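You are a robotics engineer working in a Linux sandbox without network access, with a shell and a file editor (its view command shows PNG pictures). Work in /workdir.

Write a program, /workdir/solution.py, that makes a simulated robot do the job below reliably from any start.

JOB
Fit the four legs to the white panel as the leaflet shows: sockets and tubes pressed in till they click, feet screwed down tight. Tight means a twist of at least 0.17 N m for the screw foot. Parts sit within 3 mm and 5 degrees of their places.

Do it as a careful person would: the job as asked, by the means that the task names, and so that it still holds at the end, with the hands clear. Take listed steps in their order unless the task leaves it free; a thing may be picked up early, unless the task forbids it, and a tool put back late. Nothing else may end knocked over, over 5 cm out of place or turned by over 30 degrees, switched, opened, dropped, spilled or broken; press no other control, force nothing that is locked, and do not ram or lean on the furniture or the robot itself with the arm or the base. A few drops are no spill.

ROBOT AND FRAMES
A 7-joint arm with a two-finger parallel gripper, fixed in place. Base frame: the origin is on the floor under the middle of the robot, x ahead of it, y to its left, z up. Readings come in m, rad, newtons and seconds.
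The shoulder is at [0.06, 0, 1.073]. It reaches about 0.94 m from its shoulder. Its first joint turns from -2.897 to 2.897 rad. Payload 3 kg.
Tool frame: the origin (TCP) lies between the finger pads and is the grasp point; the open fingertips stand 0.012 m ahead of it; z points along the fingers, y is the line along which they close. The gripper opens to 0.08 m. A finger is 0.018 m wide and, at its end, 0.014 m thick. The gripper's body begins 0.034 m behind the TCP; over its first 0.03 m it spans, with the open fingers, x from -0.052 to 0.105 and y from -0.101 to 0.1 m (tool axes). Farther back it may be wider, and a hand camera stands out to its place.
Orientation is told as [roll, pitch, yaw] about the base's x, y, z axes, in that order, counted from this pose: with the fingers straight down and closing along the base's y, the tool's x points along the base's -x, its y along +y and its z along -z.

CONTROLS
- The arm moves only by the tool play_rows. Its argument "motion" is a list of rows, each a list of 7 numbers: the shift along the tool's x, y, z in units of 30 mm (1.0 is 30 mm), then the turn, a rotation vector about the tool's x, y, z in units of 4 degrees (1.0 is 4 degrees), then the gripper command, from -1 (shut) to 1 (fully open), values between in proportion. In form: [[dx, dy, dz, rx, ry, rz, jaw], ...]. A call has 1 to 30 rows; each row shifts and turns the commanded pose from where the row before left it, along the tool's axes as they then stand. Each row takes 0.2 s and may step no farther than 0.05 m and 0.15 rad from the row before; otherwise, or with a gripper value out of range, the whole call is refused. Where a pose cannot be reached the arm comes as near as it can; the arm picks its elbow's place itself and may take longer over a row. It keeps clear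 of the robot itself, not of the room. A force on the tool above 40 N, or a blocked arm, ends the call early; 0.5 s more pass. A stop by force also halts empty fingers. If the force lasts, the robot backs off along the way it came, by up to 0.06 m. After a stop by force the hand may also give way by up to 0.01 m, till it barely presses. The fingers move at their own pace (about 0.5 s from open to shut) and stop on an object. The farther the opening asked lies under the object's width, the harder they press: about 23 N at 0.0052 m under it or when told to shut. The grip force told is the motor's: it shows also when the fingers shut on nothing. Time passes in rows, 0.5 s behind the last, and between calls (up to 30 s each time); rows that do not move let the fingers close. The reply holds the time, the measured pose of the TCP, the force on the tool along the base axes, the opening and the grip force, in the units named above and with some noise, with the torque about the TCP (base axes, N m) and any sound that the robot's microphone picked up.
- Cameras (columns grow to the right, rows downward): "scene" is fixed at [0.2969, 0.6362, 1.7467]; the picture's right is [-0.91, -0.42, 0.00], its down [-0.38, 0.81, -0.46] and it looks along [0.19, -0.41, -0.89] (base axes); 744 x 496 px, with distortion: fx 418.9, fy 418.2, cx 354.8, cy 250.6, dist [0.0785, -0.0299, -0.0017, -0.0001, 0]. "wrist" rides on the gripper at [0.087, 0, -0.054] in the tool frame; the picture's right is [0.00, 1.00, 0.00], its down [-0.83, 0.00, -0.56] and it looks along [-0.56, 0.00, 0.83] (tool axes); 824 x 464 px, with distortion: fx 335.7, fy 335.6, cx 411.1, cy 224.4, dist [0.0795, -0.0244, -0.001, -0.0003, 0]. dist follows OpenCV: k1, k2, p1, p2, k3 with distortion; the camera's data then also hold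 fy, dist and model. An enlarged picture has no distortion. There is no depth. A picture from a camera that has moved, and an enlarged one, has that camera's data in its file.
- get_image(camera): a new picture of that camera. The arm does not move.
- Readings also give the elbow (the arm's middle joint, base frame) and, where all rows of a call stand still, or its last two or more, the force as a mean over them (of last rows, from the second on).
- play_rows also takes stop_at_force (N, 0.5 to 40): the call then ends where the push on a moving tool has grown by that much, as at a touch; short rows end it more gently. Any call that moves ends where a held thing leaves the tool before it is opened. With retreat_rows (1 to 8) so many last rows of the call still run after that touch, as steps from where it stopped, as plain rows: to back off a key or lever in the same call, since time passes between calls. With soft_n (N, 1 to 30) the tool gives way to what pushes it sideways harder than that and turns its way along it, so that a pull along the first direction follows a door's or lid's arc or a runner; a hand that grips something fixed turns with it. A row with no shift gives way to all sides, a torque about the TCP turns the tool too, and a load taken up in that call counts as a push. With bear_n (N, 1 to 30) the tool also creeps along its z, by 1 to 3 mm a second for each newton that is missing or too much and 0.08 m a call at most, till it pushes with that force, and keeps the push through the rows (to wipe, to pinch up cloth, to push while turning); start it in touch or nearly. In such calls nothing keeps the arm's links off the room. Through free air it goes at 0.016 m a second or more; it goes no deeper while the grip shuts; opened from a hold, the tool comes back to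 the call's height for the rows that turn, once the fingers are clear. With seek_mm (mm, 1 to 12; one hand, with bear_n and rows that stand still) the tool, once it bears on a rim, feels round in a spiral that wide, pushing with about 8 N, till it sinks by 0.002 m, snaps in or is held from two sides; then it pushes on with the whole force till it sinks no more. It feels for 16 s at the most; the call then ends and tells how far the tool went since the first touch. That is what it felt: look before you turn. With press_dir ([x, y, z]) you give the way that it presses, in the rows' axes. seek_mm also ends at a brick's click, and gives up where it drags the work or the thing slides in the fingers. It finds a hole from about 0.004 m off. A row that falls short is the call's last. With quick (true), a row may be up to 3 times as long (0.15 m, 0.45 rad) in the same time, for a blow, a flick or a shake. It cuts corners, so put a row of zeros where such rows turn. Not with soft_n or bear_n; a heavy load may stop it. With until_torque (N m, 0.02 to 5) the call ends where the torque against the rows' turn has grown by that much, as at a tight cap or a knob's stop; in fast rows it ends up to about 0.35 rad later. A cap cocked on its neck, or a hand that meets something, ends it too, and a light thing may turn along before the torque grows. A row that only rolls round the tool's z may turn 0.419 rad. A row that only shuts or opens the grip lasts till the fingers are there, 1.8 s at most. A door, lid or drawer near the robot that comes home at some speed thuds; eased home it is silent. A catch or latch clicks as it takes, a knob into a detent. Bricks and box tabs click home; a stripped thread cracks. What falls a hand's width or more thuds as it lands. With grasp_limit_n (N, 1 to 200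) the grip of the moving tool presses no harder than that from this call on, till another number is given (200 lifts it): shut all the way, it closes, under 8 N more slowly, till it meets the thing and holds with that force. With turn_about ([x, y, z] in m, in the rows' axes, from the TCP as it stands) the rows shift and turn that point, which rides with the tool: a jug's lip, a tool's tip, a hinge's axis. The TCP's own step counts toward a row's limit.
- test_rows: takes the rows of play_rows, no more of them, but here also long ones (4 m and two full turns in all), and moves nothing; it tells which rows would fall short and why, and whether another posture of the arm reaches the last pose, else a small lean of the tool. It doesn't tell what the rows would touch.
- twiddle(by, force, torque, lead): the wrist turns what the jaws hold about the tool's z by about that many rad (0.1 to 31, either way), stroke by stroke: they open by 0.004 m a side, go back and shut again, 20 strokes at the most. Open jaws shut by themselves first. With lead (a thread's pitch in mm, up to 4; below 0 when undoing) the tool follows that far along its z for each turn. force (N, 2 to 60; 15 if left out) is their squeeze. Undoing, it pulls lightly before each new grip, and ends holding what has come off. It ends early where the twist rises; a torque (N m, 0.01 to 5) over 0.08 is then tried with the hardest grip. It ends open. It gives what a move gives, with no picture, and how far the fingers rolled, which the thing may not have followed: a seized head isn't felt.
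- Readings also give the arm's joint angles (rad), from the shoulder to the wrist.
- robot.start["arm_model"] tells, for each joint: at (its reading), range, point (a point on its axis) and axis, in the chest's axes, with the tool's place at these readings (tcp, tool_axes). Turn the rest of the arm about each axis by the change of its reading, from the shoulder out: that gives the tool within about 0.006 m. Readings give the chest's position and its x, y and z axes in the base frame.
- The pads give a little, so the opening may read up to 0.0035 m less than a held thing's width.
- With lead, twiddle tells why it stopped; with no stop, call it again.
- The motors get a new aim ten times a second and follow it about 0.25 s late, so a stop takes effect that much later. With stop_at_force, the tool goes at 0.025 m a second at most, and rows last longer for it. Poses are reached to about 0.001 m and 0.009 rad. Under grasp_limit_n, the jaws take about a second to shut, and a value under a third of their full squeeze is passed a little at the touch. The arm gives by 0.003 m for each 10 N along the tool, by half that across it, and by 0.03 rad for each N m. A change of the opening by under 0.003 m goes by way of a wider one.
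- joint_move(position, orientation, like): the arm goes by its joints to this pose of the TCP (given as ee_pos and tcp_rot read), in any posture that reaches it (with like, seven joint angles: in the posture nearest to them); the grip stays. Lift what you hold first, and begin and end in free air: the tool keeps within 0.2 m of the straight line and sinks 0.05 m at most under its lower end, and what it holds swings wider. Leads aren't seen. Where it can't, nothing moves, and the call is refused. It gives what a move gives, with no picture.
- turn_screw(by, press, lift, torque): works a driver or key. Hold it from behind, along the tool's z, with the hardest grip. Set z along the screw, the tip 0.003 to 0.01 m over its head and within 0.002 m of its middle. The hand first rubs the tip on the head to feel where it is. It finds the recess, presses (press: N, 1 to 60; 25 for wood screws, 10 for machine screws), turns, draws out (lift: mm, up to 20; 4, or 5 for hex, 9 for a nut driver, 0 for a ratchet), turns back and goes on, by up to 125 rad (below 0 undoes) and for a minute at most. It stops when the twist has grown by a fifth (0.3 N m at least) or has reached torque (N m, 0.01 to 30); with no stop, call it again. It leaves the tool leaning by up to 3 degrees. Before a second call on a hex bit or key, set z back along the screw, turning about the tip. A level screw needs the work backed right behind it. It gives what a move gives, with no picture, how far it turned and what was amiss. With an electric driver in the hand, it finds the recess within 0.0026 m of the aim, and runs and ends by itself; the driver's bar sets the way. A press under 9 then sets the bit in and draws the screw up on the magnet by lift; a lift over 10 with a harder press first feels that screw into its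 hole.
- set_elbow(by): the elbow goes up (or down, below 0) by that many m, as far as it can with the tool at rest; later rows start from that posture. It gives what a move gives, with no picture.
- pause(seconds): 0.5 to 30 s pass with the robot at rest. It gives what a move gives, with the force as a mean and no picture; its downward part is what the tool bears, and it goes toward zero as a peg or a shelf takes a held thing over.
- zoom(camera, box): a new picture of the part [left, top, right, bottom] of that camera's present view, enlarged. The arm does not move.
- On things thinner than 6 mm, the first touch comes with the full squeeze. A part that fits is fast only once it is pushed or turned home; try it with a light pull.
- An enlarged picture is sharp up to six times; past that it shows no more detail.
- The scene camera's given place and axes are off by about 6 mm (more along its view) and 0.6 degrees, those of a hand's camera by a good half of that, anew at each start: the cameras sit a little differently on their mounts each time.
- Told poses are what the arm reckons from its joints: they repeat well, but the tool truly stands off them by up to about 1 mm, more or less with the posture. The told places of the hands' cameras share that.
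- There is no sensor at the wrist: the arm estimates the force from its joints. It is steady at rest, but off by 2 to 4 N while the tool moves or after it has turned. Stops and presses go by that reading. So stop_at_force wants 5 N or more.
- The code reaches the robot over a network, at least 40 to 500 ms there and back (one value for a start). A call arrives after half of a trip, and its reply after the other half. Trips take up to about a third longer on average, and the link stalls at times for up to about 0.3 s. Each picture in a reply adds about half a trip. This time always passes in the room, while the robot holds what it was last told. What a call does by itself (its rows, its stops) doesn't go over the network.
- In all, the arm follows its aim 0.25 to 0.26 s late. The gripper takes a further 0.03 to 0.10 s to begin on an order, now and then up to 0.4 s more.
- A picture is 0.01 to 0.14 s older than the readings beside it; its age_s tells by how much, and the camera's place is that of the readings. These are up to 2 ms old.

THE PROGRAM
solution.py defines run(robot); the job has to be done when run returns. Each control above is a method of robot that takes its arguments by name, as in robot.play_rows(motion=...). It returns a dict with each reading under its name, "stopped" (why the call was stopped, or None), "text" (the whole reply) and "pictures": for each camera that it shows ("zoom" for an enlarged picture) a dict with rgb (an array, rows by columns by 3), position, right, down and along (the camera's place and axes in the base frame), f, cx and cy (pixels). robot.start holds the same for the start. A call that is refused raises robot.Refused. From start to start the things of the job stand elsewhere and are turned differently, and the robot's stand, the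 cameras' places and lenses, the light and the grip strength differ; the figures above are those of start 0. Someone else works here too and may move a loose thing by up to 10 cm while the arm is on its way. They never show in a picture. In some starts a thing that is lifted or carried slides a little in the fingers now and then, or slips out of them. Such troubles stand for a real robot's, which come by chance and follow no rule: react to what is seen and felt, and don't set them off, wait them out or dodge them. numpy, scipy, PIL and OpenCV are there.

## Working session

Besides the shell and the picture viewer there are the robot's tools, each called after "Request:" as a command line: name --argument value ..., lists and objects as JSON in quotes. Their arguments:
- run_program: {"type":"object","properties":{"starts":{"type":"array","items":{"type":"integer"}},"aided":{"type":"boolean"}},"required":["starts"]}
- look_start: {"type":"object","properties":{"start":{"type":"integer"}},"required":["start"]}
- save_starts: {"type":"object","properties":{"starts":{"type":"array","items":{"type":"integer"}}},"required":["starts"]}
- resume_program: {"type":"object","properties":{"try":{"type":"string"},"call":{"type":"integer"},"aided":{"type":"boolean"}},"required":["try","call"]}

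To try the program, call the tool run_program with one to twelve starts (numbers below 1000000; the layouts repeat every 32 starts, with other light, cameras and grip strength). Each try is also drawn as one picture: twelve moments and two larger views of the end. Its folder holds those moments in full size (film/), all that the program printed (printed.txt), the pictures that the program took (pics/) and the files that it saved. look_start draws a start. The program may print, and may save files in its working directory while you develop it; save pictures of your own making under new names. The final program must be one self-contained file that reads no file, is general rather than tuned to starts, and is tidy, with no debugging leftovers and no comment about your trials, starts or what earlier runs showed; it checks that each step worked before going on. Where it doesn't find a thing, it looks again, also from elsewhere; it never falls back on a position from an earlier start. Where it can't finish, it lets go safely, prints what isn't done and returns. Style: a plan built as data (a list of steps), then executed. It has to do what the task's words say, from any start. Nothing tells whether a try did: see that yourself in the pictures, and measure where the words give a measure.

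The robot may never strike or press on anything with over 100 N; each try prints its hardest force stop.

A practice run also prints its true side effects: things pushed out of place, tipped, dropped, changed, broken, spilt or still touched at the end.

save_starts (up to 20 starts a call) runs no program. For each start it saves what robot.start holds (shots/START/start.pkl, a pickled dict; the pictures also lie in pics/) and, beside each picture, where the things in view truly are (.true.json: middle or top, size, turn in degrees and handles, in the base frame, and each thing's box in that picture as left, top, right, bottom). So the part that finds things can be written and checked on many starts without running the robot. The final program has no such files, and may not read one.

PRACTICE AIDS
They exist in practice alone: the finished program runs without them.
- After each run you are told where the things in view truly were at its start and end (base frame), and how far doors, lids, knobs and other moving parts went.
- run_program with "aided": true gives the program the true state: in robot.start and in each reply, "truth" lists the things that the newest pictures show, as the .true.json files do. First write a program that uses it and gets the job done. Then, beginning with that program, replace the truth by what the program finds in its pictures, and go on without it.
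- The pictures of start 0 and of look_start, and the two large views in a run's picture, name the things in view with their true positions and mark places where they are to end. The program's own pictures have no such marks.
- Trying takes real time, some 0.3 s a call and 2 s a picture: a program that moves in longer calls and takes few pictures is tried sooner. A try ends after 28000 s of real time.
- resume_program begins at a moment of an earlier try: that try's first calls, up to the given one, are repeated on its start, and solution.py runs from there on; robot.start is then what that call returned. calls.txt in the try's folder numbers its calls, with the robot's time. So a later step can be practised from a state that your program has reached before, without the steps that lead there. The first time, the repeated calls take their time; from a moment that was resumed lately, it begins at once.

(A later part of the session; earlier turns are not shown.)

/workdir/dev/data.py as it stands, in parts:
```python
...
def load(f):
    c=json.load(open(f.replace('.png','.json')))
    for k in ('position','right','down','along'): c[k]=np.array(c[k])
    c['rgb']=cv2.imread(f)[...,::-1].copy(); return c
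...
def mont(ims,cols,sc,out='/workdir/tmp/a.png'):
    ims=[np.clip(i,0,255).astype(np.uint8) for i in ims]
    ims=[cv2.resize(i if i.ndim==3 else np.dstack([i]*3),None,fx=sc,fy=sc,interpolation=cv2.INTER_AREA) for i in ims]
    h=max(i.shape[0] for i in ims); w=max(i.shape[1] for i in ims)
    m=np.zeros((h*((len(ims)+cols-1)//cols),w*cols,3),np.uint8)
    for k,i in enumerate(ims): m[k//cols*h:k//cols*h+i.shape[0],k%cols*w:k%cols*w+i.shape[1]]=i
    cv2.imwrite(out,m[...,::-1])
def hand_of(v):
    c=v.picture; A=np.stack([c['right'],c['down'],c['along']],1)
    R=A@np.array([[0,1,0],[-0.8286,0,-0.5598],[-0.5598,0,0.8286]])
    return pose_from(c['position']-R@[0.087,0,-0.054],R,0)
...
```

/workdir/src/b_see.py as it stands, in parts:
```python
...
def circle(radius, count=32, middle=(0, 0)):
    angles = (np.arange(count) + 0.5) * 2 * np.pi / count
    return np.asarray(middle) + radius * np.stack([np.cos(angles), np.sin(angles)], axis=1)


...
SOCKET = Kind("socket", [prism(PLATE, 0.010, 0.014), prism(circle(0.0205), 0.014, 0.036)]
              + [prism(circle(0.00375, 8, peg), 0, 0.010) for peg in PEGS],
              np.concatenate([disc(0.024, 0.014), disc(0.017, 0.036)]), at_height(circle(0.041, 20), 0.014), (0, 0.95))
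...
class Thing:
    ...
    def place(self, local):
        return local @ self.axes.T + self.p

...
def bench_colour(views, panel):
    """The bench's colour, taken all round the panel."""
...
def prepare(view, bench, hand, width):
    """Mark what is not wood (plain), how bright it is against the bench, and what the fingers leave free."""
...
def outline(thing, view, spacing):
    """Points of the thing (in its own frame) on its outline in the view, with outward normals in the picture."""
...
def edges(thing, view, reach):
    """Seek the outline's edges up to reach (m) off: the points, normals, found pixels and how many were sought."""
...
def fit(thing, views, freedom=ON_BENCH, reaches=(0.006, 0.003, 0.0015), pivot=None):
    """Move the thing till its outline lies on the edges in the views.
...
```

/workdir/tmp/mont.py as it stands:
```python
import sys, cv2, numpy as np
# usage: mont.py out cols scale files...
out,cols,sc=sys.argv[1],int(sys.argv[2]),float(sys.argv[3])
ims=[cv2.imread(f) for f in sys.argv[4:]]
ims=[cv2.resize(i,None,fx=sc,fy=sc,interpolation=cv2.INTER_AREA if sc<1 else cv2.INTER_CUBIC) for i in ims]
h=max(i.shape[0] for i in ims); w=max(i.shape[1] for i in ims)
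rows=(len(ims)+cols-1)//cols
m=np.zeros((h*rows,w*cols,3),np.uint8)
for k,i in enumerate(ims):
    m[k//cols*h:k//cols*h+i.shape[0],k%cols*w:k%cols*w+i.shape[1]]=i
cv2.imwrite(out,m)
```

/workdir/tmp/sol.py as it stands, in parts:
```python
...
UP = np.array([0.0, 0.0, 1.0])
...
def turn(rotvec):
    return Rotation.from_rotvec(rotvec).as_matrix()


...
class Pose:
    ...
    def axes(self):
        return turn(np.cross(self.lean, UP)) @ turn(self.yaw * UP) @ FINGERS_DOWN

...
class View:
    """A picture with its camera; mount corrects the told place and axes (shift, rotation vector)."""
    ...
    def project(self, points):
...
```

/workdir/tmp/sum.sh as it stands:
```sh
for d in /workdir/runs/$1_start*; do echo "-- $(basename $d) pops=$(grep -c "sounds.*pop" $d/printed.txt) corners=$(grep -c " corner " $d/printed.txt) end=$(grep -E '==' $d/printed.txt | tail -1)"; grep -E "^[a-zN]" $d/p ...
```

View /workdir/start0/pics/000_scene.png

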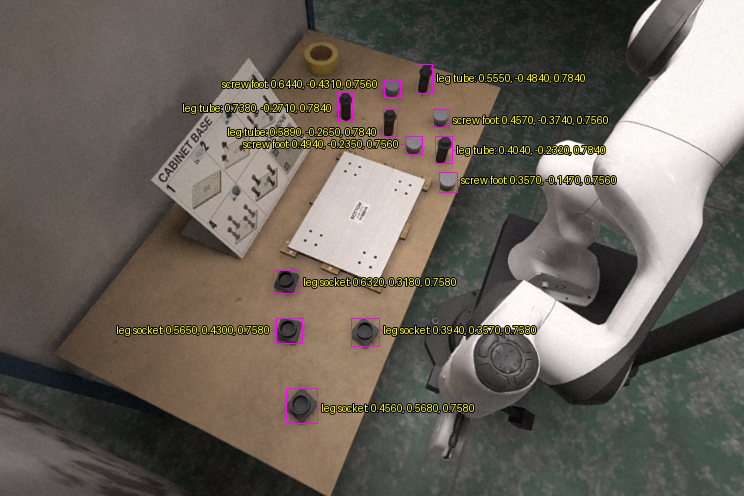

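```bash
cd /workdir && for s in 37 44 59; do echo "--- $s"; sed -E 's/the commanded pose now.*//' runs/068_start$s/printed.txt | grep -v "^ *$" | grep -v TRUTH | cut -c1-170 | head -48; done
```

```text
--- 37
0.0 == find the panel and the parts
39.7 calibrated [-0.0037 0.0003 0.0034 -0.0059 -0.0041 -0.0015] [ 0.696 0.099 -0.001] 0.1416
39.7 stock [0.971 0.208 0.74 ] [('foot', 0.541, -0.262, 0.73), ('socket', 0.589, 0.462, 0.73), ('socket', 0.652, 0.381, 0.71), ('socket', 0.605, 0.548, 0.71), ('socket', 
39.7 == press in socket 2
39.7 pick socket [0.516 0.187 0.74 ] yaw 0.03206 lean [0. 0. 0.] cost 0.02854 stretch 0.416
50.3   seen [0.794 0.157 0. ] 0.4238 0.9084
53.8   seen [-0.272 -0.07 0. ] 0.002813 0.7288
65.4   holes [[-0.1899 -0.2352 -0.2518 -0.255 ] [ 0.0627 0.1649 0.1863 0.0934]]
65.4   in hand [-0.5 0.2 29.3] [-0.423 0.247 0.101] [-0.022 0.832 0.095] 0.5304
68.3   over [ 0. -0.3 7.8] yaw 1.561 [-0.001 0.012 0. ]
72.4   in [ -0. 1.2 -10.2] left -0.0001939 ['snap']
75.3   sounds ['snap'] 1
75.3 == press in socket 3
75.3 pick socket [0.652 0.381 0.74 ] yaw -0.08348 lean [ 0. -0. 0.] cost 0.05244 stretch 0.6235
81.5   seen [0.654 0.262 0. ] 0.06583 0.9008
84.9   seen [-0.035 -0.221 0. ] 0.07537 0.9719
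96.2   holes [[-0.4452 -0.448 -0.3747 -0.3386] [-0.1376 -0.1019 -0.0406 -0.0652]]
96.2   in hand [-0.4 -0. 28.7] [-0.708 -0.005 -0.252] [ 0.001 0.919 -0.026] 0.3656
99.0   over [0.1 0.6 7.5] yaw -0.00106 [0.004 0.002 0. ]
102.7   in [ -0.1 0.3 -10. ] left 4.045e-07 ['snap']
105.7   sounds ['snap'] 1
105.7 == press in socket 1
105.7 pick socket [0.589 0.462 0.74 ] yaw 1.52 lean [0. 0. 0.] cost 0.0642 stretch 0.6217
111.8   seen [-0.124 0.804 0. ] -0.1311 0.9466
115.2   seen [0.1 2.9 0. ] 0.1651 0.5227
127.1   holes [[-0.2634 -0.2989 -0.1241 -0.083 ] [-0.1609 -0.0669 0.0325 -0.1141]]
127.1   in hand [ 1.1 -0. 29.5] [ 1.5 -0. 0.6] [-0. 1.4 -0.1] 0.5424
129.7   over [-0.5 0.4 7.8] yaw 3.135 [-0.02 0. 0. ]
132.7   in [-1. 1. -1.7] left 0.0083 []
press in socket 1: the socket did not go in
134.2 == press in socket 1
138.3   holes [[ 0.0845 0.0327 0.0714 0.1923] [-0.0415 -0.0627 0.0473 0.0496]]
138.3   in hand [ 1.4 0.2 29. ] [ 0.31 0.186 -0.442] [-0.314 -0.301 0.298] 0.5948
140.9   over [-0.2 0. 8.1] yaw 3.14 [-0.015 0.006 0. ]
143.7   in [-0.4 0.8 -1.3] left 0.008738 []
press in socket 1: the socket did not go in
145.3 == press in socket 1
149.4   holes [[ 0.0388 -0.038 0.0595 0.155 ] [ 0.0427 0.0467 0.1733 0.1052]]
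149.4   in hand [ 1.3 0.1 29.2] [-0.069 -0.1 0.19 ] [ 0.042 0.115 -0.42 ] 0.5391
152.2   over [-0.2 0.3 7.6] yaw 3.132 [-0.017 0.005 0. ]
155.3   in [-1. 0.7 -1.8] left 0.008151 []
press in socket 1: the socket did not go in
156.8 == press in socket 1
160.9   holes [[0.0818 0.0167 0.1028 0.1554] [0.2194 0.1966 0.2663 0.2305]]
160.9   in hand [ 1.2 -0. 29.2] [-0.086 -0.095 -0.044] [ 0.026 -0.17 -0.017] 0.5726
163.8   over [-0.4 0.2 7.6] yaw 3.132 [-0.014 0.005 0. ]
166.7   in [-0.7 0.7 -1.3] left 0.008696 []
press in socket 1: the socket did not go in
--- 44
0.0 == find the panel and the parts
38.9 calibrated [ 0.0025 -0.0001 -0.0011 0.0011 0.0031 -0.0047] [0.546 0.1 0.001] 0.107
38.9 stock [0.858 0.183 0.74 ] [('socket', 0.434, 0.442, 0.8), ('foot', 0.435, -0.175, 0.76), ('socket', 0.359, 0.195, 0.75), ('foot', 0.579, -0.413, 0.73), ('foot', 0.52
38.9 == press in socket 2
38.9 pick socket [0.532 0.584 0.74 ] yaw 0.8138 lean [0. 0. 0.] cost 0.006215 stretch 0.6699
49.6   seen [0.527 0.713 0. ] -0.5583 0.9922
53.1   seen [0.315 0.278 0. ] 0.04905 0.9532
65.8   holes [[-0.0945 -0.0175 -0.184 -0.1989] [ 0.2279 0.2234 0.2355 0.2616]]
65.8   in hand [-0.8 0.1 29.4] [-0.293 0.104 -0.025] [ 0.019 0.162 -0.17 ] 0.9397
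68.7   over [ 0.3 -0.4 7.8] yaw 1.579 [-0. -0.001 0. ]
72.6   in [ -0.3 1. -10. ] left 2.873e-05 ['snap']
75.6   sounds ['snap'] 1
75.6 == press in socket 3
75.6 pick socket [0.434 0.442 0.74 ] yaw 0.6354 lean [0. 0. 0.] cost 0.01858 stretch 0.5005
81.6   seen [0.488 0.405 0. ] 0.08964 0.874
85.1   seen [0.492 0.38 0. ] 0.1256 0.9822
98.5   holes [[-0.3232 -0.3816 -0.3931 -0.329 ] [ 0.0617 0.0131 0.0623 0.0626]]
98.5   in hand [-1.1 0.4 28.2] [-1.3 0.4 -1.4] [-0. -3. 0.3] 0.4545
101.4   over [-0.2 -0.2 7.9] yaw 3.142 [0.052 0.002 0. ]
103.4   in [ 0.4 -0. 1.8] left 0.0118 []
press in socket 3: the socket did not go in
105.0 == press in socket 3
109.1   holes [[-0.1021 -0.1646 -0.1541 -0.1029] [ 0.0906 0.0443 0.0669 0.0651]]
109.1   in hand [-1.5 0.4 28. ] [-0.455 0.011 -0.151] [ 0.003 -0.577 -0.156] 0.625
112.0   over [-0.2 -0.1 7.9] yaw 3.139 [0.062 0.002 0. ]
114.0   in [ 0.1 -0.3 2.2] left 0.01222 []
press in socket 3: the socket did not go in
115.6 == press in socket 3
119.7   holes [[ 0.0364 -0.0475 -0.151 -0.0702] [ 0.0739 -0.0748 -0.0221 0.093 ]]
119.7   in hand [-1.4 0.4 27.7] [ 0.145 -0.007 -0.32 ] [ 0.007 -0.046 -0.1 ] 0.5393
122.6   over [-0.3 -0.2 7.7] yaw 3.137 [0.063 0.002 0. ]
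124.6   in [0.1 0. 2.5] left 0.01245 []
press in socket 3: the socket did not go in
126.2 == press in socket 3
130.2   holes [[-0.2922 -0.3506 -0.4547 -0.3487] [-0.112 -0.2385 -0.1979 -0.0842]]
130.2   in hand [-1.8 0.5 27.6] [-0.443 0.165 -0.159] [-0.004 -0.774 -0.126] 0.7079
133.1   over [-0.2 -0.2 7.8] yaw 3.135 [0.076 0.002 0. ]
135.0   in [ 0. -0.2 2.7] left 0.01269 []
press in socket 3: the socket did not go in
--- 59
0.0 == find the panel and the parts
37.5 calibrated [ 0.0014 0.0039 -0.0001 0.0025 0.001 -0.0032] [ 0.596 0. -0.001] 0.2064
37.5 stock [0.94 0.072 0.74 ] [('foot', 0.42, -0.101, 0.78), ('socket', 0.459, 0.256, 0.77), ('socket', 0.528, 0.349, 0.77), ('socket', 0.656, 0.257, 0.76), ('foot', 0.44
37.5 == press in socket 2
37.5 pick socket [0.433 0.415 0.74 ] yaw 0.986 lean [0. 0. 0.] cost 0.01176 stretch 0.4802
48.6   seen [-0.413 0.773 0. ] -0.3328 0.9846
51.9   seen [0.188 0.105 0. ] 0.09766 0.8895
64.4   holes [[-0.5509 -0.486 -0.4938 -0.4894] [ 0.3938 0.436 0.434 0.3693]]
64.4   in hand [-0.1 -0. 29. ] [-0.266 -0.001 0.029] [0.008 0.873 0.055] 0.6486
67.2   over [ 0.1 -0.1 8.3] yaw 1.573 [0.002 0.015 0. ]
70.0   in [ 0.5 0.8 -1.9] left 0.008074 []
press in socket 2: the socket did not go in
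71.5 == press in socket 2
75.6   holes [[ 0.0093 0.0428 0.0374 -0.0021] [-0.1045 -0.0043 -0.0027 -0.1063]]
75.6   in hand [ 0.1 -0.1 29. ] [ 0.207 -0.132 -0.023] [ 0.018 -0.219 0.056] 0.6875
78.5   over [0.4 0.3 8.3] yaw 1.574 [0.002 0.011 0. ]
81.3   in [ 0.4 0.4 -1.6] left 0.008395 []
press in socket 2: the socket did not go in
82.8 == press in socket 2
86.8   holes [[ 0.0541 0.1017 0.0679 0.0683] [-0.1165 -0.0214 -0.058 -0.123 ]]
86.8   in hand [ 0.2 -0.1 28.9] [ 0.081 0.006 -0.147] [-0.003 0.06 0.082] 0.6757
89.6   over [0.7 0.3 7.7] yaw 1.576 [0.002 0.012 0. ]
92.6   in [ 0.7 0.6 -1.6] left 0.00844 []
press in socket 2: the socket did not go in
94.1 == press in socket 2
98.0   holes [[-0.0049 0.0109 0.0217 -0.0016] [-0.0704 0.0297 0.0423 -0.0252]]
98.0   in hand [ 0.2 -0.3 29. ] [ 0.016 -0.183 0.189] [ 0.032 0.121 -0.222] 0.6577
100.9   over [ 0.6 -0.3 7.5] yaw 1.572 [0.001 0.015 0. ]
103.7   in [ 0.7 0.3 -1.8] left 0.008153 []
press in socket 2: the socket did not go in
```

```bash
cd /workdir && ls runs/068_start44/pics | head -60 | tr '\n' ' '; cat tmp/t5.py; grep -n -E "get_image" runs/068_start44/calls.txt | head -30
```

```text
000_scene.json 000_scene.png 000_wrist.json 000_wrist.png 003_wrist.json 003_wrist.png 006_wrist.json 006_wrist.png 008_wrist.json 008_wrist.png 011_wrist.json 011_wrist.png 013_wrist.json 013_wrist.png 016_wrist.json 016_wrist.png 018_wrist.json 018_wrist.png 021_wrist.json 021_wrist.png 023_wrist.json 023_wrist.png 026_wrist.json 026_wrist.png 028_wrist.json 028_wrist.png 033_wrist.json 033_wrist.png 036_wrist.json 036_wrist.png 045_wrist.json 045_wrist.png 055_wrist.json 055_wrist.png 058_wrist.json 058_wrist.png 067_wrist.json 067_wrist.png 072_scene.json 072_scene.png 076_wrist.json 076_wrist.png 081_scene.json 081_scene.png 085_wrist.json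 085_wrist.png 090_scene.json 090_scene.png 094_wrist.json 094_wrist.png 099_scene.json 099_scene.png exec(open('/workdir/dev/data.py').read())
m=np.array([-0.0004, 0.0017, -0.0047, -0.0033, -0.0018, 0.0014]); panel=np.array([0.596,0.05,0.0005]); b=np.array([107.,96,81])
L=panel_points(panel,LEG_PLACES)
for n,k in ((129,0),(160,3),(190,1),(197,1),(205,1),(234,2),(264,0)):
    v=View(load(f'/workdir/runs/028_start1/pics/{n}_wrist.png'),m); prepare(v,b,hand_of(v),0.027)
    t,s=fit(Thing(SOCKET,L[k]-0.01*UP),[v],np.diag([0.002,0.002,0,0,0,0.01])[[0,1,5]],(0.003,0.0015,0.001))
    print(n,k,t.p,(t.p-L[k])[:2]*1000,s)
3:3 4.4 s get_image
5:5 8.0 s get_image
7:7 10.8 s get_image
9:9 14.3 s get_image
11:11 17.5 s get_image
13:13 20.3 s get_image
15:15 23.4 s get_image
17:17 26.5 s get_image
19:19 30.6 s get_image
21:21 35.8 s get_image
23:23 39.2 s get_image
27:27 49.9 s get_image
29:29 53.4 s get_image
36:36 66.1 s get_image
44:44 81.9 s get_image
46:46 85.4 s get_image
53:53 98.8 s get_image
57:57 105.3 s get_image
61:61 109.4 s get_image
65:65 115.9 s get_image
69:69 120.0 s get_image
73:73 126.4 s get_image
77:77 130.5 s get_image
81:81 136.9 s get_image
```

```bash
cd /workdir && python tmp/mont.py tmp/a.png 2 1.0 runs/068_start44/pics/{045,058,067,094}_wrist.png
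```

```text
(no output)
```

View /workdir/tmp/a.png

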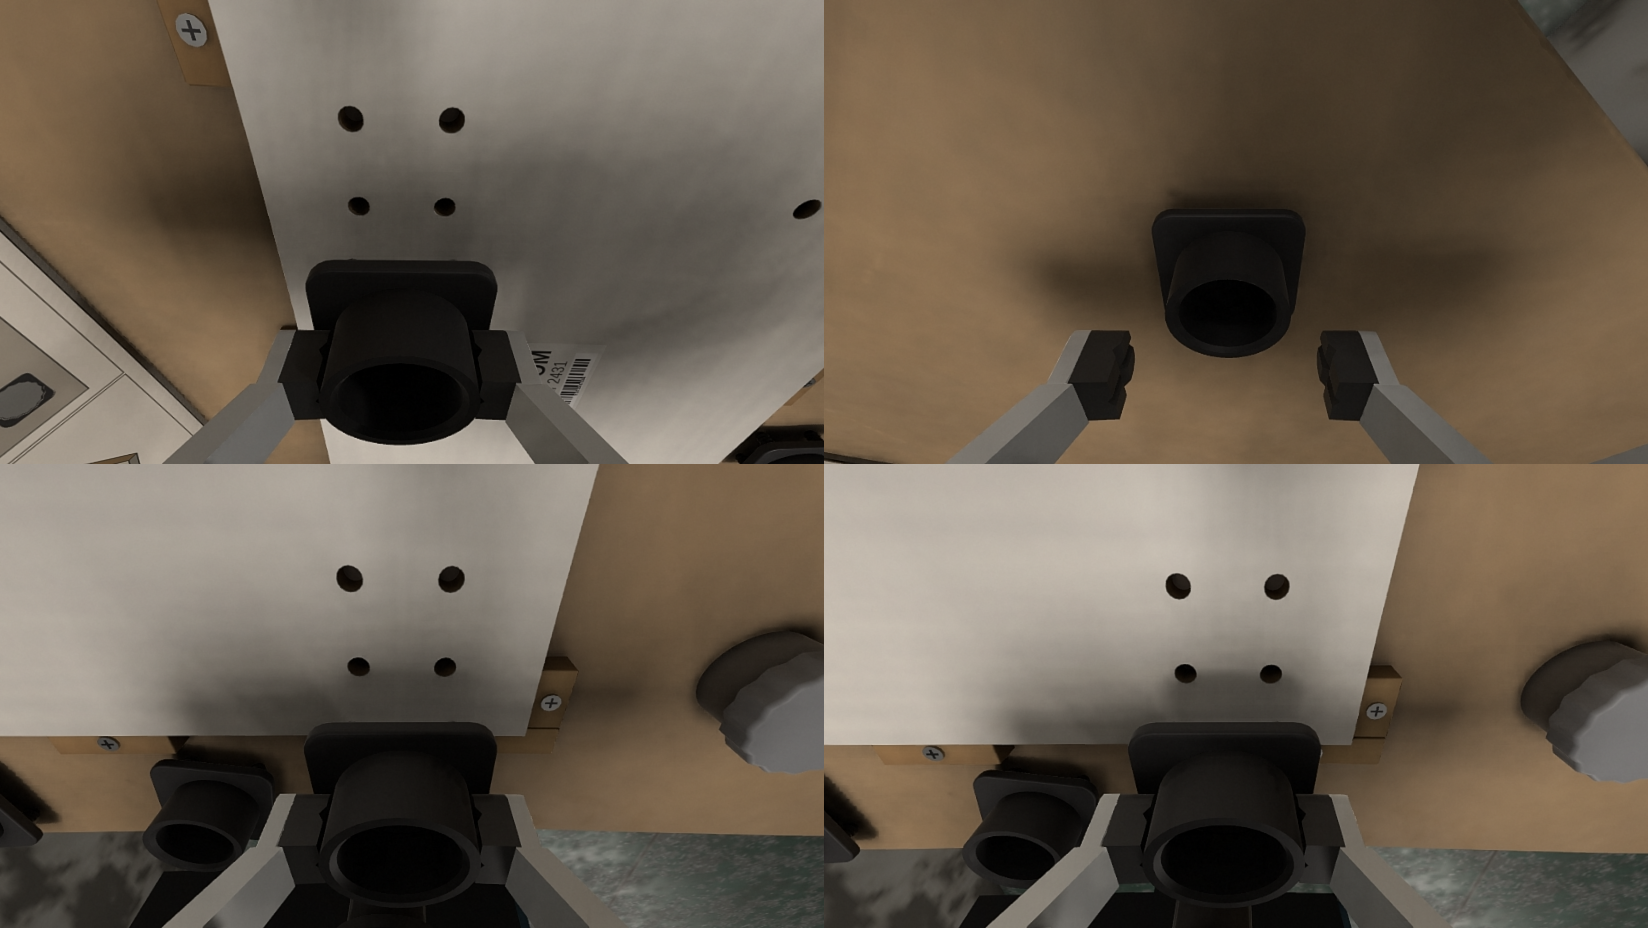

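```bash
cd /workdir && cat > tmp/ins.py <<'E'
import re,glob,sys,numpy as np
def nums(s): return [float(x) for x in re.findall(r'-?\d+\.?\d*(?:e-?\d+)?',s)]
R={}
for d in sorted(glob.glob(f'/workdir/runs/{sys.argv[1]}_start*')):
    kind=None
    for l in open(d+'/printed.txt'):
        if '== ' in l:
            m=re.search('socket|tube|foot',l); kind=m and m.group(0)
        if '  in hand' in l: ih=nums(l)[1:]
        if '  over ' in l: ov=nums(l)[1:]
        if re.search(r'  in \[',l):
            v=nums(l)[1:]; y=ov[3]; h=np.array([np.cos(y),np.sin(y)]); c=np.array([-h[1],h[0]])
            R.setdefault(kind,[]).append((int(d.split('start')[1]),v[0]*h[0]+v[1]*h[1],v[0]*c[0]+v[1]*c[1],v[3]*1000,ih[0],ih[1],ih[3],ih[5],ih[7],ih[9],y))
np.set_printoptions(precision=1,suppress=True,linewidth=150)
for k,v in R.items():
    v=np.array(v); print(k,'start along across left | hx hy dx dz tilt sup yaw')
    if k in sys.argv[2:]:
        for r in v: print('%3d %5.1f %5.1f %5.1f | %5.1f %5.1f %5.1f %5.1f %5.1f %4.2f %4.1f'%tuple(r))
    print('median',np.median(v,0),'\nstd',v.std(0))
E
python tmp/ins.py 068 socket
```

```text
socket start along across left | hx hy dx dz tilt sup yaw
 32   0.7  -0.3   7.6 |   0.0   0.2  -0.1  -0.2  -0.1 0.97  1.6
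 32   0.9   0.4   0.0 |  -0.2   0.0  -0.3   0.0  -0.0 0.98  1.6
 32   0.7   0.1  -0.1 |  -0.6   0.6  -0.5   0.3  -0.1 1.00 -0.0
 32   0.8   0.1   0.0 |  -0.6   0.0  -0.1  -0.2   0.1 0.99  3.1
 32   0.4  -0.4   0.4 |   0.1   0.5   0.1  -0.4  -0.1 0.89  0.0
 34   1.2  -0.2  -0.1 |  -0.4   0.0  -0.2   0.3   0.9 0.65  1.6
 34   0.8   0.1   0.2 |  -1.3   0.6  -1.1   0.4   0.7 0.62 -0.0
 34   0.8  -0.4   7.7 |  -0.3  -0.4   0.1   0.8   0.3 0.77  3.1
 34   0.9  -0.4  -0.2 |  -0.4  -0.7  -0.1  -0.3   0.3 0.71  3.1
 34   1.0  -0.2   0.4 |   5.2   0.0  -0.7   0.2   0.2 0.66 -0.0
 35   1.0  -0.1  -0.3 |  -0.2  -0.1  -0.5   0.4   0.1 0.96  1.6
 35   0.5   0.1  -0.2 |   0.0   0.4  -0.4   0.4  -0.3 0.96 -0.0
 35   0.8  -0.0  -0.3 |   0.5   0.3   0.4   0.2   0.1 0.96 -1.6
 35   0.9  -0.2   0.1 |  -0.4   0.4  -0.4  -0.3  -0.2 0.96  0.0
 36   0.3  -0.4   8.0 |  -0.8   0.7  -0.7  -0.2   2.3 0.31 -1.6
 36   0.7  -0.4   8.1 |  -0.1   1.0  -0.0  -0.2   1.4 0.38 -1.6
 36   0.8   0.1   0.5 |  -0.0   0.6   0.1  -0.5   1.0 0.42 -1.6
 36  -0.5  -0.3   0.0 |  -0.7   0.7  -1.1  -1.0   1.1 0.37  0.0
 36   1.0  -0.2   0.6 |   0.1   0.8  -0.1  -0.2   0.9 0.54 -1.6
 36   0.3  -0.6   0.5 |  -0.1   0.5   0.0  -0.0   0.8 0.33 -0.0
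 37   1.2   0.0  -0.2 |  -0.5   0.2  -0.4   0.1   0.8 0.53  1.6
 37  -0.1   0.3   0.0 |  -0.4  -0.0  -0.7  -0.3   0.9 0.37 -0.0
 37   1.0  -1.0   8.3 |   1.1  -0.0   1.5   0.6   1.4 0.54  3.1
 37   0.4  -0.8   8.7 |   1.4   0.2   0.3  -0.4  -0.3 0.59  3.1
 37   1.0  -0.7   8.2 |   1.3   0.1  -0.1   0.2   0.1 0.54  3.1
 37   0.7  -0.7   8.7 |   1.2  -0.0  -0.1  -0.0  -0.2 0.57  3.1
 38   0.8  -0.1   8.3 |  -0.3   0.5  -0.2  -0.4   0.8 0.63  0.8
 38   0.6  -0.1   0.6 |  -0.1   0.2   0.2  -0.3  -0.0 0.61  0.8
 38   0.1   0.1   0.3 |   0.6   0.5   0.1  -0.4   1.0 0.49 -0.8
 38   1.0   0.1   0.2 |  -1.1   0.2  -1.0  -0.1   0.7 0.64  2.4
 38   0.4   0.1   0.3 |   0.7   0.5   0.5  -0.1   0.8 0.54 -0.8
 39   1.0   0.2  -0.2 |  -0.1   0.3   0.2   0.3   1.1 0.62  1.6
 39   0.6  -0.1   0.5 |  -0.3   0.6  -0.3   0.3   1.0 0.56  0.0
 39   1.1   0.1   0.4 |   0.4  -0.4   0.3   0.0   0.9 0.64  3.2
 39   0.9  -0.2   0.7 |   0.4   0.5   0.6  -0.7   1.3 0.52 -0.3
 43   0.6   0.0   0.2 |  -0.4   0.7  -0.1  -0.1   0.8 0.56  1.6
 43   0.4  -0.4   0.2 |   0.3   0.6   0.2  -0.1   1.2 0.33  0.0
 43   1.0  -0.1   0.6 |   1.6  -0.0   2.2  -0.6   1.2 0.45  3.1
 43   0.5  -0.1   0.3 |  -0.0   0.4   0.3  -0.2   1.0 0.48 -0.3
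 44   1.0   0.3   0.0 |  -0.8   0.1  -0.3  -0.0   0.2 0.94  1.6
 44  -0.4   0.0  11.8 |  -1.1   0.4  -1.3  -1.4  -3.0 0.45  3.1
 44  -0.1   0.3  12.2 |  -1.5   0.4  -0.5  -0.2  -0.6 0.62  3.1
 44  -0.1  -0.0  12.4 |  -1.4   0.4   0.1  -0.3  -0.0 0.54  3.1
 44  -0.0   0.2  12.7 |  -1.8   0.5  -0.4  -0.2  -0.8 0.71  3.1
 48   1.2  -0.0   0.1 |  -0.2   0.1  -0.2   0.0   0.8 0.67  1.6
 48   0.4  -0.1   0.0 |  -0.8   0.7  -0.7  -0.2   0.1 0.69  0.0
 48   0.7  -0.3  -0.0 |   0.9   0.6   0.8   0.0   0.5 0.75 -1.6
 48   0.5  -0.1   0.3 |   6.2   0.7  -0.6   0.3   0.7 0.79  0.1
 51   0.6   0.1   0.3 |   1.4   0.6   0.5   0.0   1.0 0.59  3.1
 51   0.1   0.2   0.1 |   2.2  -0.1   2.1  -1.4  -1.5 0.34  0.0
 51  -0.8   0.4   8.4 |   1.2   2.0   0.1  -1.1   6.6 0.54  3.8
 51   1.1  -0.2   0.6 |   4.0   0.0   2.8  -3.4   0.6 0.74 -0.9
 59   0.8  -0.5   8.1 |  -0.1  -0.0  -0.3   0.0   0.9 0.65  1.6
 59   0.4  -0.4   8.4 |   0.1  -0.1   0.2  -0.0  -0.2 0.69  1.6
 59   0.6  -0.7   8.4 |   0.2  -0.1   0.1  -0.1   0.1 0.68  1.6
 59   0.3  -0.7   8.2 |   0.2  -0.3   0.0   0.2   0.1 0.66  1.6
median [38.   0.7 -0.1  0.4 -0.1  0.3 -0.1 -0.1  0.6  0.6  1.6] 
std [7.4 0.4 0.3 4.3 1.4 0.4 0.7 0.6 1.1 0.2 1.6]
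tube start along across left | hx hy dx dz tilt sup yaw
median [38.   0.4 -0.   5.3 -1.2 -0.1 -1.   0.8 -0.2  0.9 -0. ] 
std [ 5.4  3.6  0.2 11.3 20.3  0.5  0.6  0.8  0.2  0.1  1.2]
foot start along across left | hx hy dx dz tilt sup yaw
median [36.  -0.1  0.  11.6 -0.4  0.3 -0.5  0.2  0.9  0.9 -0.8] 
std [3.  0.2 0.3 0.2 0.9 0.4 0.5 1.5 0.3 0.  1.3]
```

```bash
cd /workdir && cat > tmp/t7.py <<'E'
exec(open('/workdir/dev/data.py').read())
import re
ims=[]
for s in (32,34,35,36,37,38,39,43,44,48,51,59):
    d=f'/workdir/runs/068_start{s}'
    fs=sorted(glob.glob(d+'/pics/*wrist.png'))
    f=fs[14]
    ims.append((load(f)['rgb'][230:464,270:550]/255.)**0.6*255)
mont(ims,4,1.4)
E
python tmp/t7.py
```

```text
(no output)
```

View /workdir/tmp/a.png

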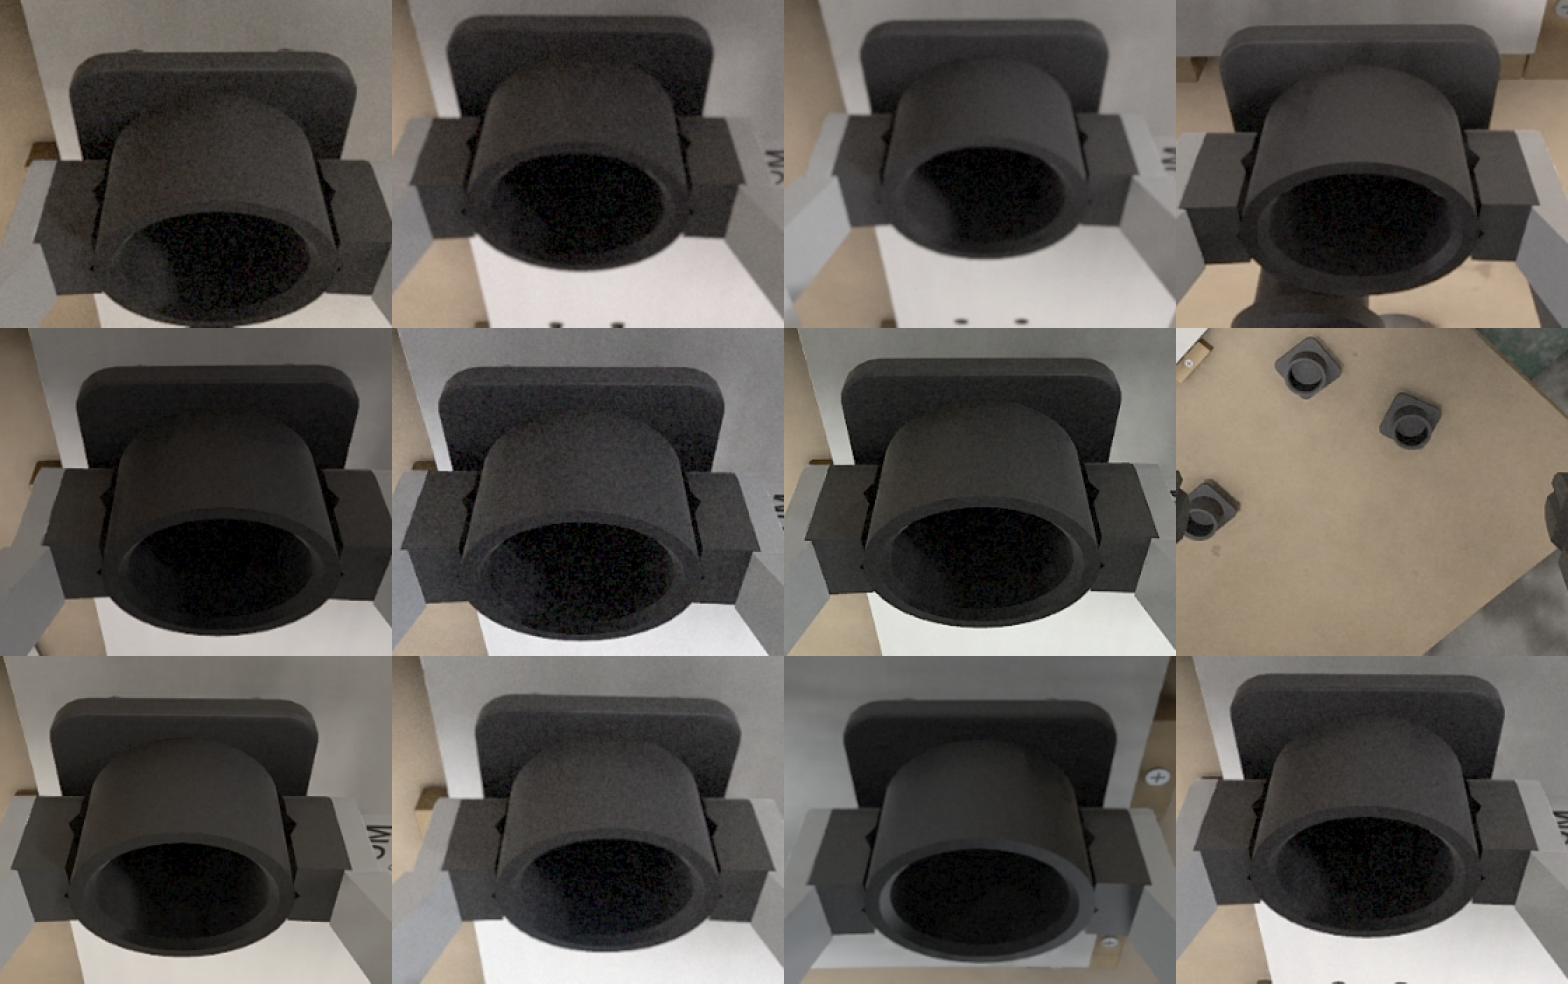

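```bash
cd /workdir && ls shots | tr '\n' ' '; ls shots/0 shots/0/pics; python - <<'E'
import json,glob,collections
for s in sorted(int(d.split('/')[-1]) for d in glob.glob('/workdir/shots/*')):
    T=json.load(open(glob.glob(f'/workdir/shots/{s}/pics/*scene*.true.json')[0]))
    T=T if isinstance(T,list) else T.get('things',T)
    c=collections.defaultdict(set)
    for t in T: c[t['name']].add(tuple(t.get('size',())))
    print(s,dict(c))
E
```

```text
0 1 10 11 12 13 14 15 16 17 18 19 2 20 21 22 23 24 25 26 27 28 29 3 30 31 4 5 6 7 8 9 shots/0:
pics
start.pkl

shots/0/pics:
000_scene.json
000_scene.png
000_scene.true.json
000_wrist.json
000_wrist.png
000_wrist.true.json
0 {'leg socket': {(0.054, 0.054, 0.036)}, 'leg tube': {(0.041, 0.041, 0.088)}, 'screw foot': {(0.049, 0.049, 0.032)}}
1 {'leg socket': {(0.054, 0.054, 0.036)}, 'leg tube': {(0.041, 0.041, 0.088)}, 'screw foot': {(0.049, 0.049, 0.032)}}
2 {'leg socket': {(0.054, 0.054, 0.036)}, 'leg tube': {(0.041, 0.041, 0.088)}, 'screw foot': {(0.049, 0.049, 0.032)}}
3 {'leg socket': {(0.054, 0.054, 0.036)}, 'leg tube': {(0.041, 0.041, 0.088)}, 'screw foot': {(0.049, 0.049, 0.032)}, 'bottom panel': {(0.36, 0.26, 0.018)}}
4 {'leg socket': {(0.054, 0.054, 0.036)}, 'leg tube': {(0.041, 0.041, 0.088)}, 'screw foot': {(0.049, 0.049, 0.032)}, 'bottom panel': {(0.36, 0.26, 0.018)}}
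5 {'leg socket': {(0.054, 0.054, 0.036)}, 'leg tube': {(0.041, 0.041, 0.088)}, 'screw foot': {(0.049, 0.049, 0.032)}}
6 {'leg socket': {(0.054, 0.054, 0.036)}, 'leg tube': {(0.041, 0.041, 0.088)}, 'screw foot': {(0.049, 0.049, 0.032)}, 'bottom panel': {(0.36, 0.26, 0.018)}}
7 {'leg socket': {(0.054, 0.054, 0.036)}, 'leg tube': {(0.041, 0.041, 0.088)}, 'screw foot': {(0.049, 0.049, 0.032)}}
8 {'leg socket': {(0.054, 0.054, 0.036)}, 'leg tube': {(0.041, 0.041, 0.088)}, 'screw foot': {(0.049, 0.049, 0.032)}, 'bottom panel': {(0.36, 0.26, 0.018)}}
9 {'leg socket': {(0.054, 0.054, 0.036)}, 'leg tube': {(0.041, 0.041, 0.088)}, 'screw foot': {(0.049, 0.049, 0.032)}}
10 {'leg socket': {(0.054, 0.054, 0.036)}, 'leg tube': {(0.041, 0.041, 0.088)}, 'screw foot': {(0.049, 0.049, 0.032)}}
11 {'leg socket': {(0.054, 0.054, 0.036)}, 'leg tube': {(0.041, 0.041, 0.088)}, 'screw foot': {(0.049, 0.049, 0.032)}, 'bottom panel': {(0.36, 0.26, 0.018)}}
12 {'leg socket': {(0.054, 0.054, 0.036)}, 'leg tube': {(0.041, 0.041, 0.088)}, 'screw foot': {(0.049, 0.049, 0.032)}, 'bottom panel': {(0.36, 0.26, 0.018)}, 'leaflet': {(0.42, 0.193, 0.265)}}
13 {'leg socket': {(0.054, 0.054, 0.036)}, 'leg tube': {(0.041, 0.041, 0.088)}, 'screw foot': {(0.049, 0.049, 0.032)}}
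14 {'leg socket': {(0.054, 0.054, 0.036)}, 'leg tube': {(0.041, 0.041, 0.088)}, 'screw foot': {(0.049, 0.049, 0.032)}}
15 {'leg socket': {(0.054, 0.054, 0.036)}, 'leg tube': {(0.041, 0.041, 0.088)}, 'screw foot': {(0.049, 0.049, 0.032)}}
16 {'leg socket': {(0.054, 0.054, 0.036)}, 'leg tube': {(0.041, 0.041, 0.088)}, 'screw foot': {(0.049, 0.049, 0.032)}}
17 {'leg socket': {(0.054, 0.054, 0.036)}, 'leg tube': {(0.041, 0.041, 0.088)}, 'screw foot': {(0.049, 0.049, 0.032)}}
18 {'leg socket': {(0.054, 0.054, 0.036)}, 'leg tube': {(0.041, 0.041, 0.088)}, 'screw foot': {(0.049, 0.049, 0.032)}, 'bottom panel': {(0.36, 0.26, 0.018)}}
19 {'leg socket': {(0.054, 0.054, 0.036)}, 'leg tube': {(0.041, 0.041, 0.088)}, 'screw foot': {(0.049, 0.049, 0.032)}, 'bottom panel': {(0.36, 0.26, 0.018)}}
20 {'leg socket': {(0.054, 0.054, 0.036)}, 'leg tube': {(0.041, 0.041, 0.088)}, 'screw foot': {(0.049, 0.049, 0.032)}}
21 {'leg socket': {(0.054, 0.054, 0.036)}, 'leg tube': {(0.041, 0.041, 0.088)}, 'screw foot': {(0.049, 0.049, 0.032)}, 'bottom panel': {(0.36, 0.26, 0.018)}}
22 {'leg socket': {(0.054, 0.054, 0.036)}, 'leg tube': {(0.041, 0.041, 0.088)}, 'screw foot': {(0.049, 0.049, 0.032)}, 'bottom panel': {(0.36, 0.26, 0.018)}}
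23 {'leg socket': {(0.054, 0.054, 0.036)}, 'leg tube': {(0.041, 0.041, 0.088)}, 'screw foot': {(0.049, 0.049, 0.032)}, 'bottom panel': {(0.36, 0.26, 0.018)}}
24 {'leg socket': {(0.054, 0.054, 0.036)}, 'leg tube': {(0.041, 0.041, 0.088)}, 'screw foot': {(0.049, 0.049, 0.032)}, 'bottom panel': {(0.36, 0.26, 0.018)}}
25 {'leg socket': {(0.054, 0.054, 0.036)}, 'leg tube': {(0.041, 0.041, 0.088)}, 'screw foot': {(0.049, 0.049, 0.032)}, 'bottom panel': {(0.36, 0.26, 0.018)}}
26 {'leg socket': {(0.054, 0.054, 0.036)}, 'leg tube': {(0.041, 0.041, 0.088)}, 'screw foot': {(0.049, 0.049, 0.032)}, 'bottom panel': {(0.36, 0.26, 0.018)}}
27 {'leg socket': {(0.054, 0.054, 0.036)}, 'leg tube': {(0.041, 0.041, 0.088)}, 'screw foot': {(0.049, 0.049, 0.032)}, 'bottom panel': {(0.36, 0.26, 0.018)}}
28 {'leg socket': {(0.054, 0.054, 0.036)}, 'leg tube': {(0.041, 0.041, 0.088)}, 'screw foot': {(0.049, 0.049, 0.032)}, 'bottom panel': {(0.36, 0.26, 0.018)}}
29 {'leg socket': {(0.054, 0.054, 0.036)}, 'leg tube': {(0.041, 0.041, 0.088)}, 'screw foot': {(0.049, 0.049, 0.032)}}
30 {'leg socket': {(0.054, 0.054, 0.036)}, 'leg tube': {(0.041, 0.041, 0.088)}, 'screw foot': {(0.049, 0.049, 0.032)}, 'bottom panel': {(0.36, 0.26, 0.018)}}
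31 {'leg socket': {(0.054, 0.054, 0.036)}, 'leg tube': {(0.041, 0.041, 0.088)}, 'screw foot': {(0.049, 0.049, 0.032)}, 'bottom panel': {(0.36, 0.26, 0.018)}}
```

```bash
cd /workdir && cat >> dev/data.py <<'E'
import re
def nums(s): return [float(x) for x in re.findall(r'-?\d+\.?\d*(?:e-?\d+)?',s)]
def run_info(d):
    L=open(d+'/printed.txt').read().split('\n')
    v=nums([l for l in L if 'calibrated' in l][0].split('calibrated')[1]); m,panel=np.array(v[:6]),np.array(v[6:9])
    fs=sorted(glob.glob(d+'/pics/*wrist.png'),key=lambda f:int(os.path.basename(f).split('_')[0]))
    b=bench_colour([View(load(f),m) for f in fs[2:8]],panel)
    return m,panel,b,fs
def rview(f,m,b,w=0.08):
    v=View(load(f),m); v.hand=hand_of(v); v.width=w; return prepare(v,b,v.hand,w)
E
cat > tmp/t7.py <<'E'
exec(open('/workdir/dev/data.py').read())
ims=[]
for s in (32,34,35,37,39,59):
    m,panel,b,fs=run_info(f'/workdir/runs/068_start{s}')
    v=rview(fs[14],m,b,0.0407); h=v.hand
    part=Thing(SOCKET,h.p-0.029*UP,turn(h.yaw*UP))
    x,y,z=h.axes.T; n=np.zeros(3)
    fr=np.array([np.r_[0.002*x,n],np.r_[0.0001*y,n],np.r_[0.002*z,n],np.r_[n,0.003*x],np.r_[n,0.06*y],np.r_[n,0.05*z]])
    t,sup=fit(part,[v],fr,(0.005,0.003,0.0015,0.001),h.p)
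    fr[1]*=20
    t2,sup2=fit(part,[v],fr,(0.005,0.003,0.0015,0.001),h.p)
    print(s,sup,(t.p-h.p)@h.axes*1000,sup2,(t2.p-h.p)@h.axes*1000, np.degrees(Rotation.from_matrix(t2.axes@part.axes.T).as_rotvec()@h.axes),v.focal)
    S=3
    im=cv2.resize(((v.rgb/255)**0.6*255).astype(np.uint8),None,fx=S,fy=S)
    for u in v.project(t.place(outline(t,v,2)[0])): cv2.circle(im,tuple(((u+0.5)*S).astype(int)),1,(0,255,0),-1)
    for u in edges(t,v,0.001)[2]: cv2.circle(im,tuple(((u+0.5)*S).astype(int)),1,(255,0,0),-1)
    ims.append(im[230*S:464*S,300*S:530*S])
mont(ims,3,0.85)
E
python tmp/t7.py
```

```text
32 0.9560439560439561 [ 0.7288  0.1861 28.1867] 0.9782608695652174 [ 0.6894  0.1875 28.1965] [ 0.0213 -0.084  -0.0711] [335.7 335.6]
34 0.6396396396396397 [ 0.3366  0.155  28.2262] 0.6339285714285714 [ 0.3494  0.1958 28.225 ] [-0.0264  0.8572  0.1469] [335.7 335.6]
35 0.990990990990991 [ 0.8338  0.1687 28.3963] 0.972972972972973 [ 0.8174  0.1785 28.4048] [ 0.0029  0.1899 -0.3089] [335.7 335.6]
37 0.5304347826086957 [-0.0494 -0.225  28.1607] 0.5304347826086957 [-0.0362 -0.2969 28.1576] [-0.001   1.0967 -0.5948] [335.7 335.6]
39 0.6071428571428571 [ 0.6074  0.0833 27.4247] 0.6071428571428571 [ 0.6154  0.119  27.4205] [0.0234 1.1381 0.1682] [335.7 335.6]
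59 0.6545454545454545 [ 0.9315  0.1623 28.0928] 0.6454545454545455 [ 0.93    0.1784 28.0919] [0.0166 0.7993 0.2484] [335.7 335.6]
```

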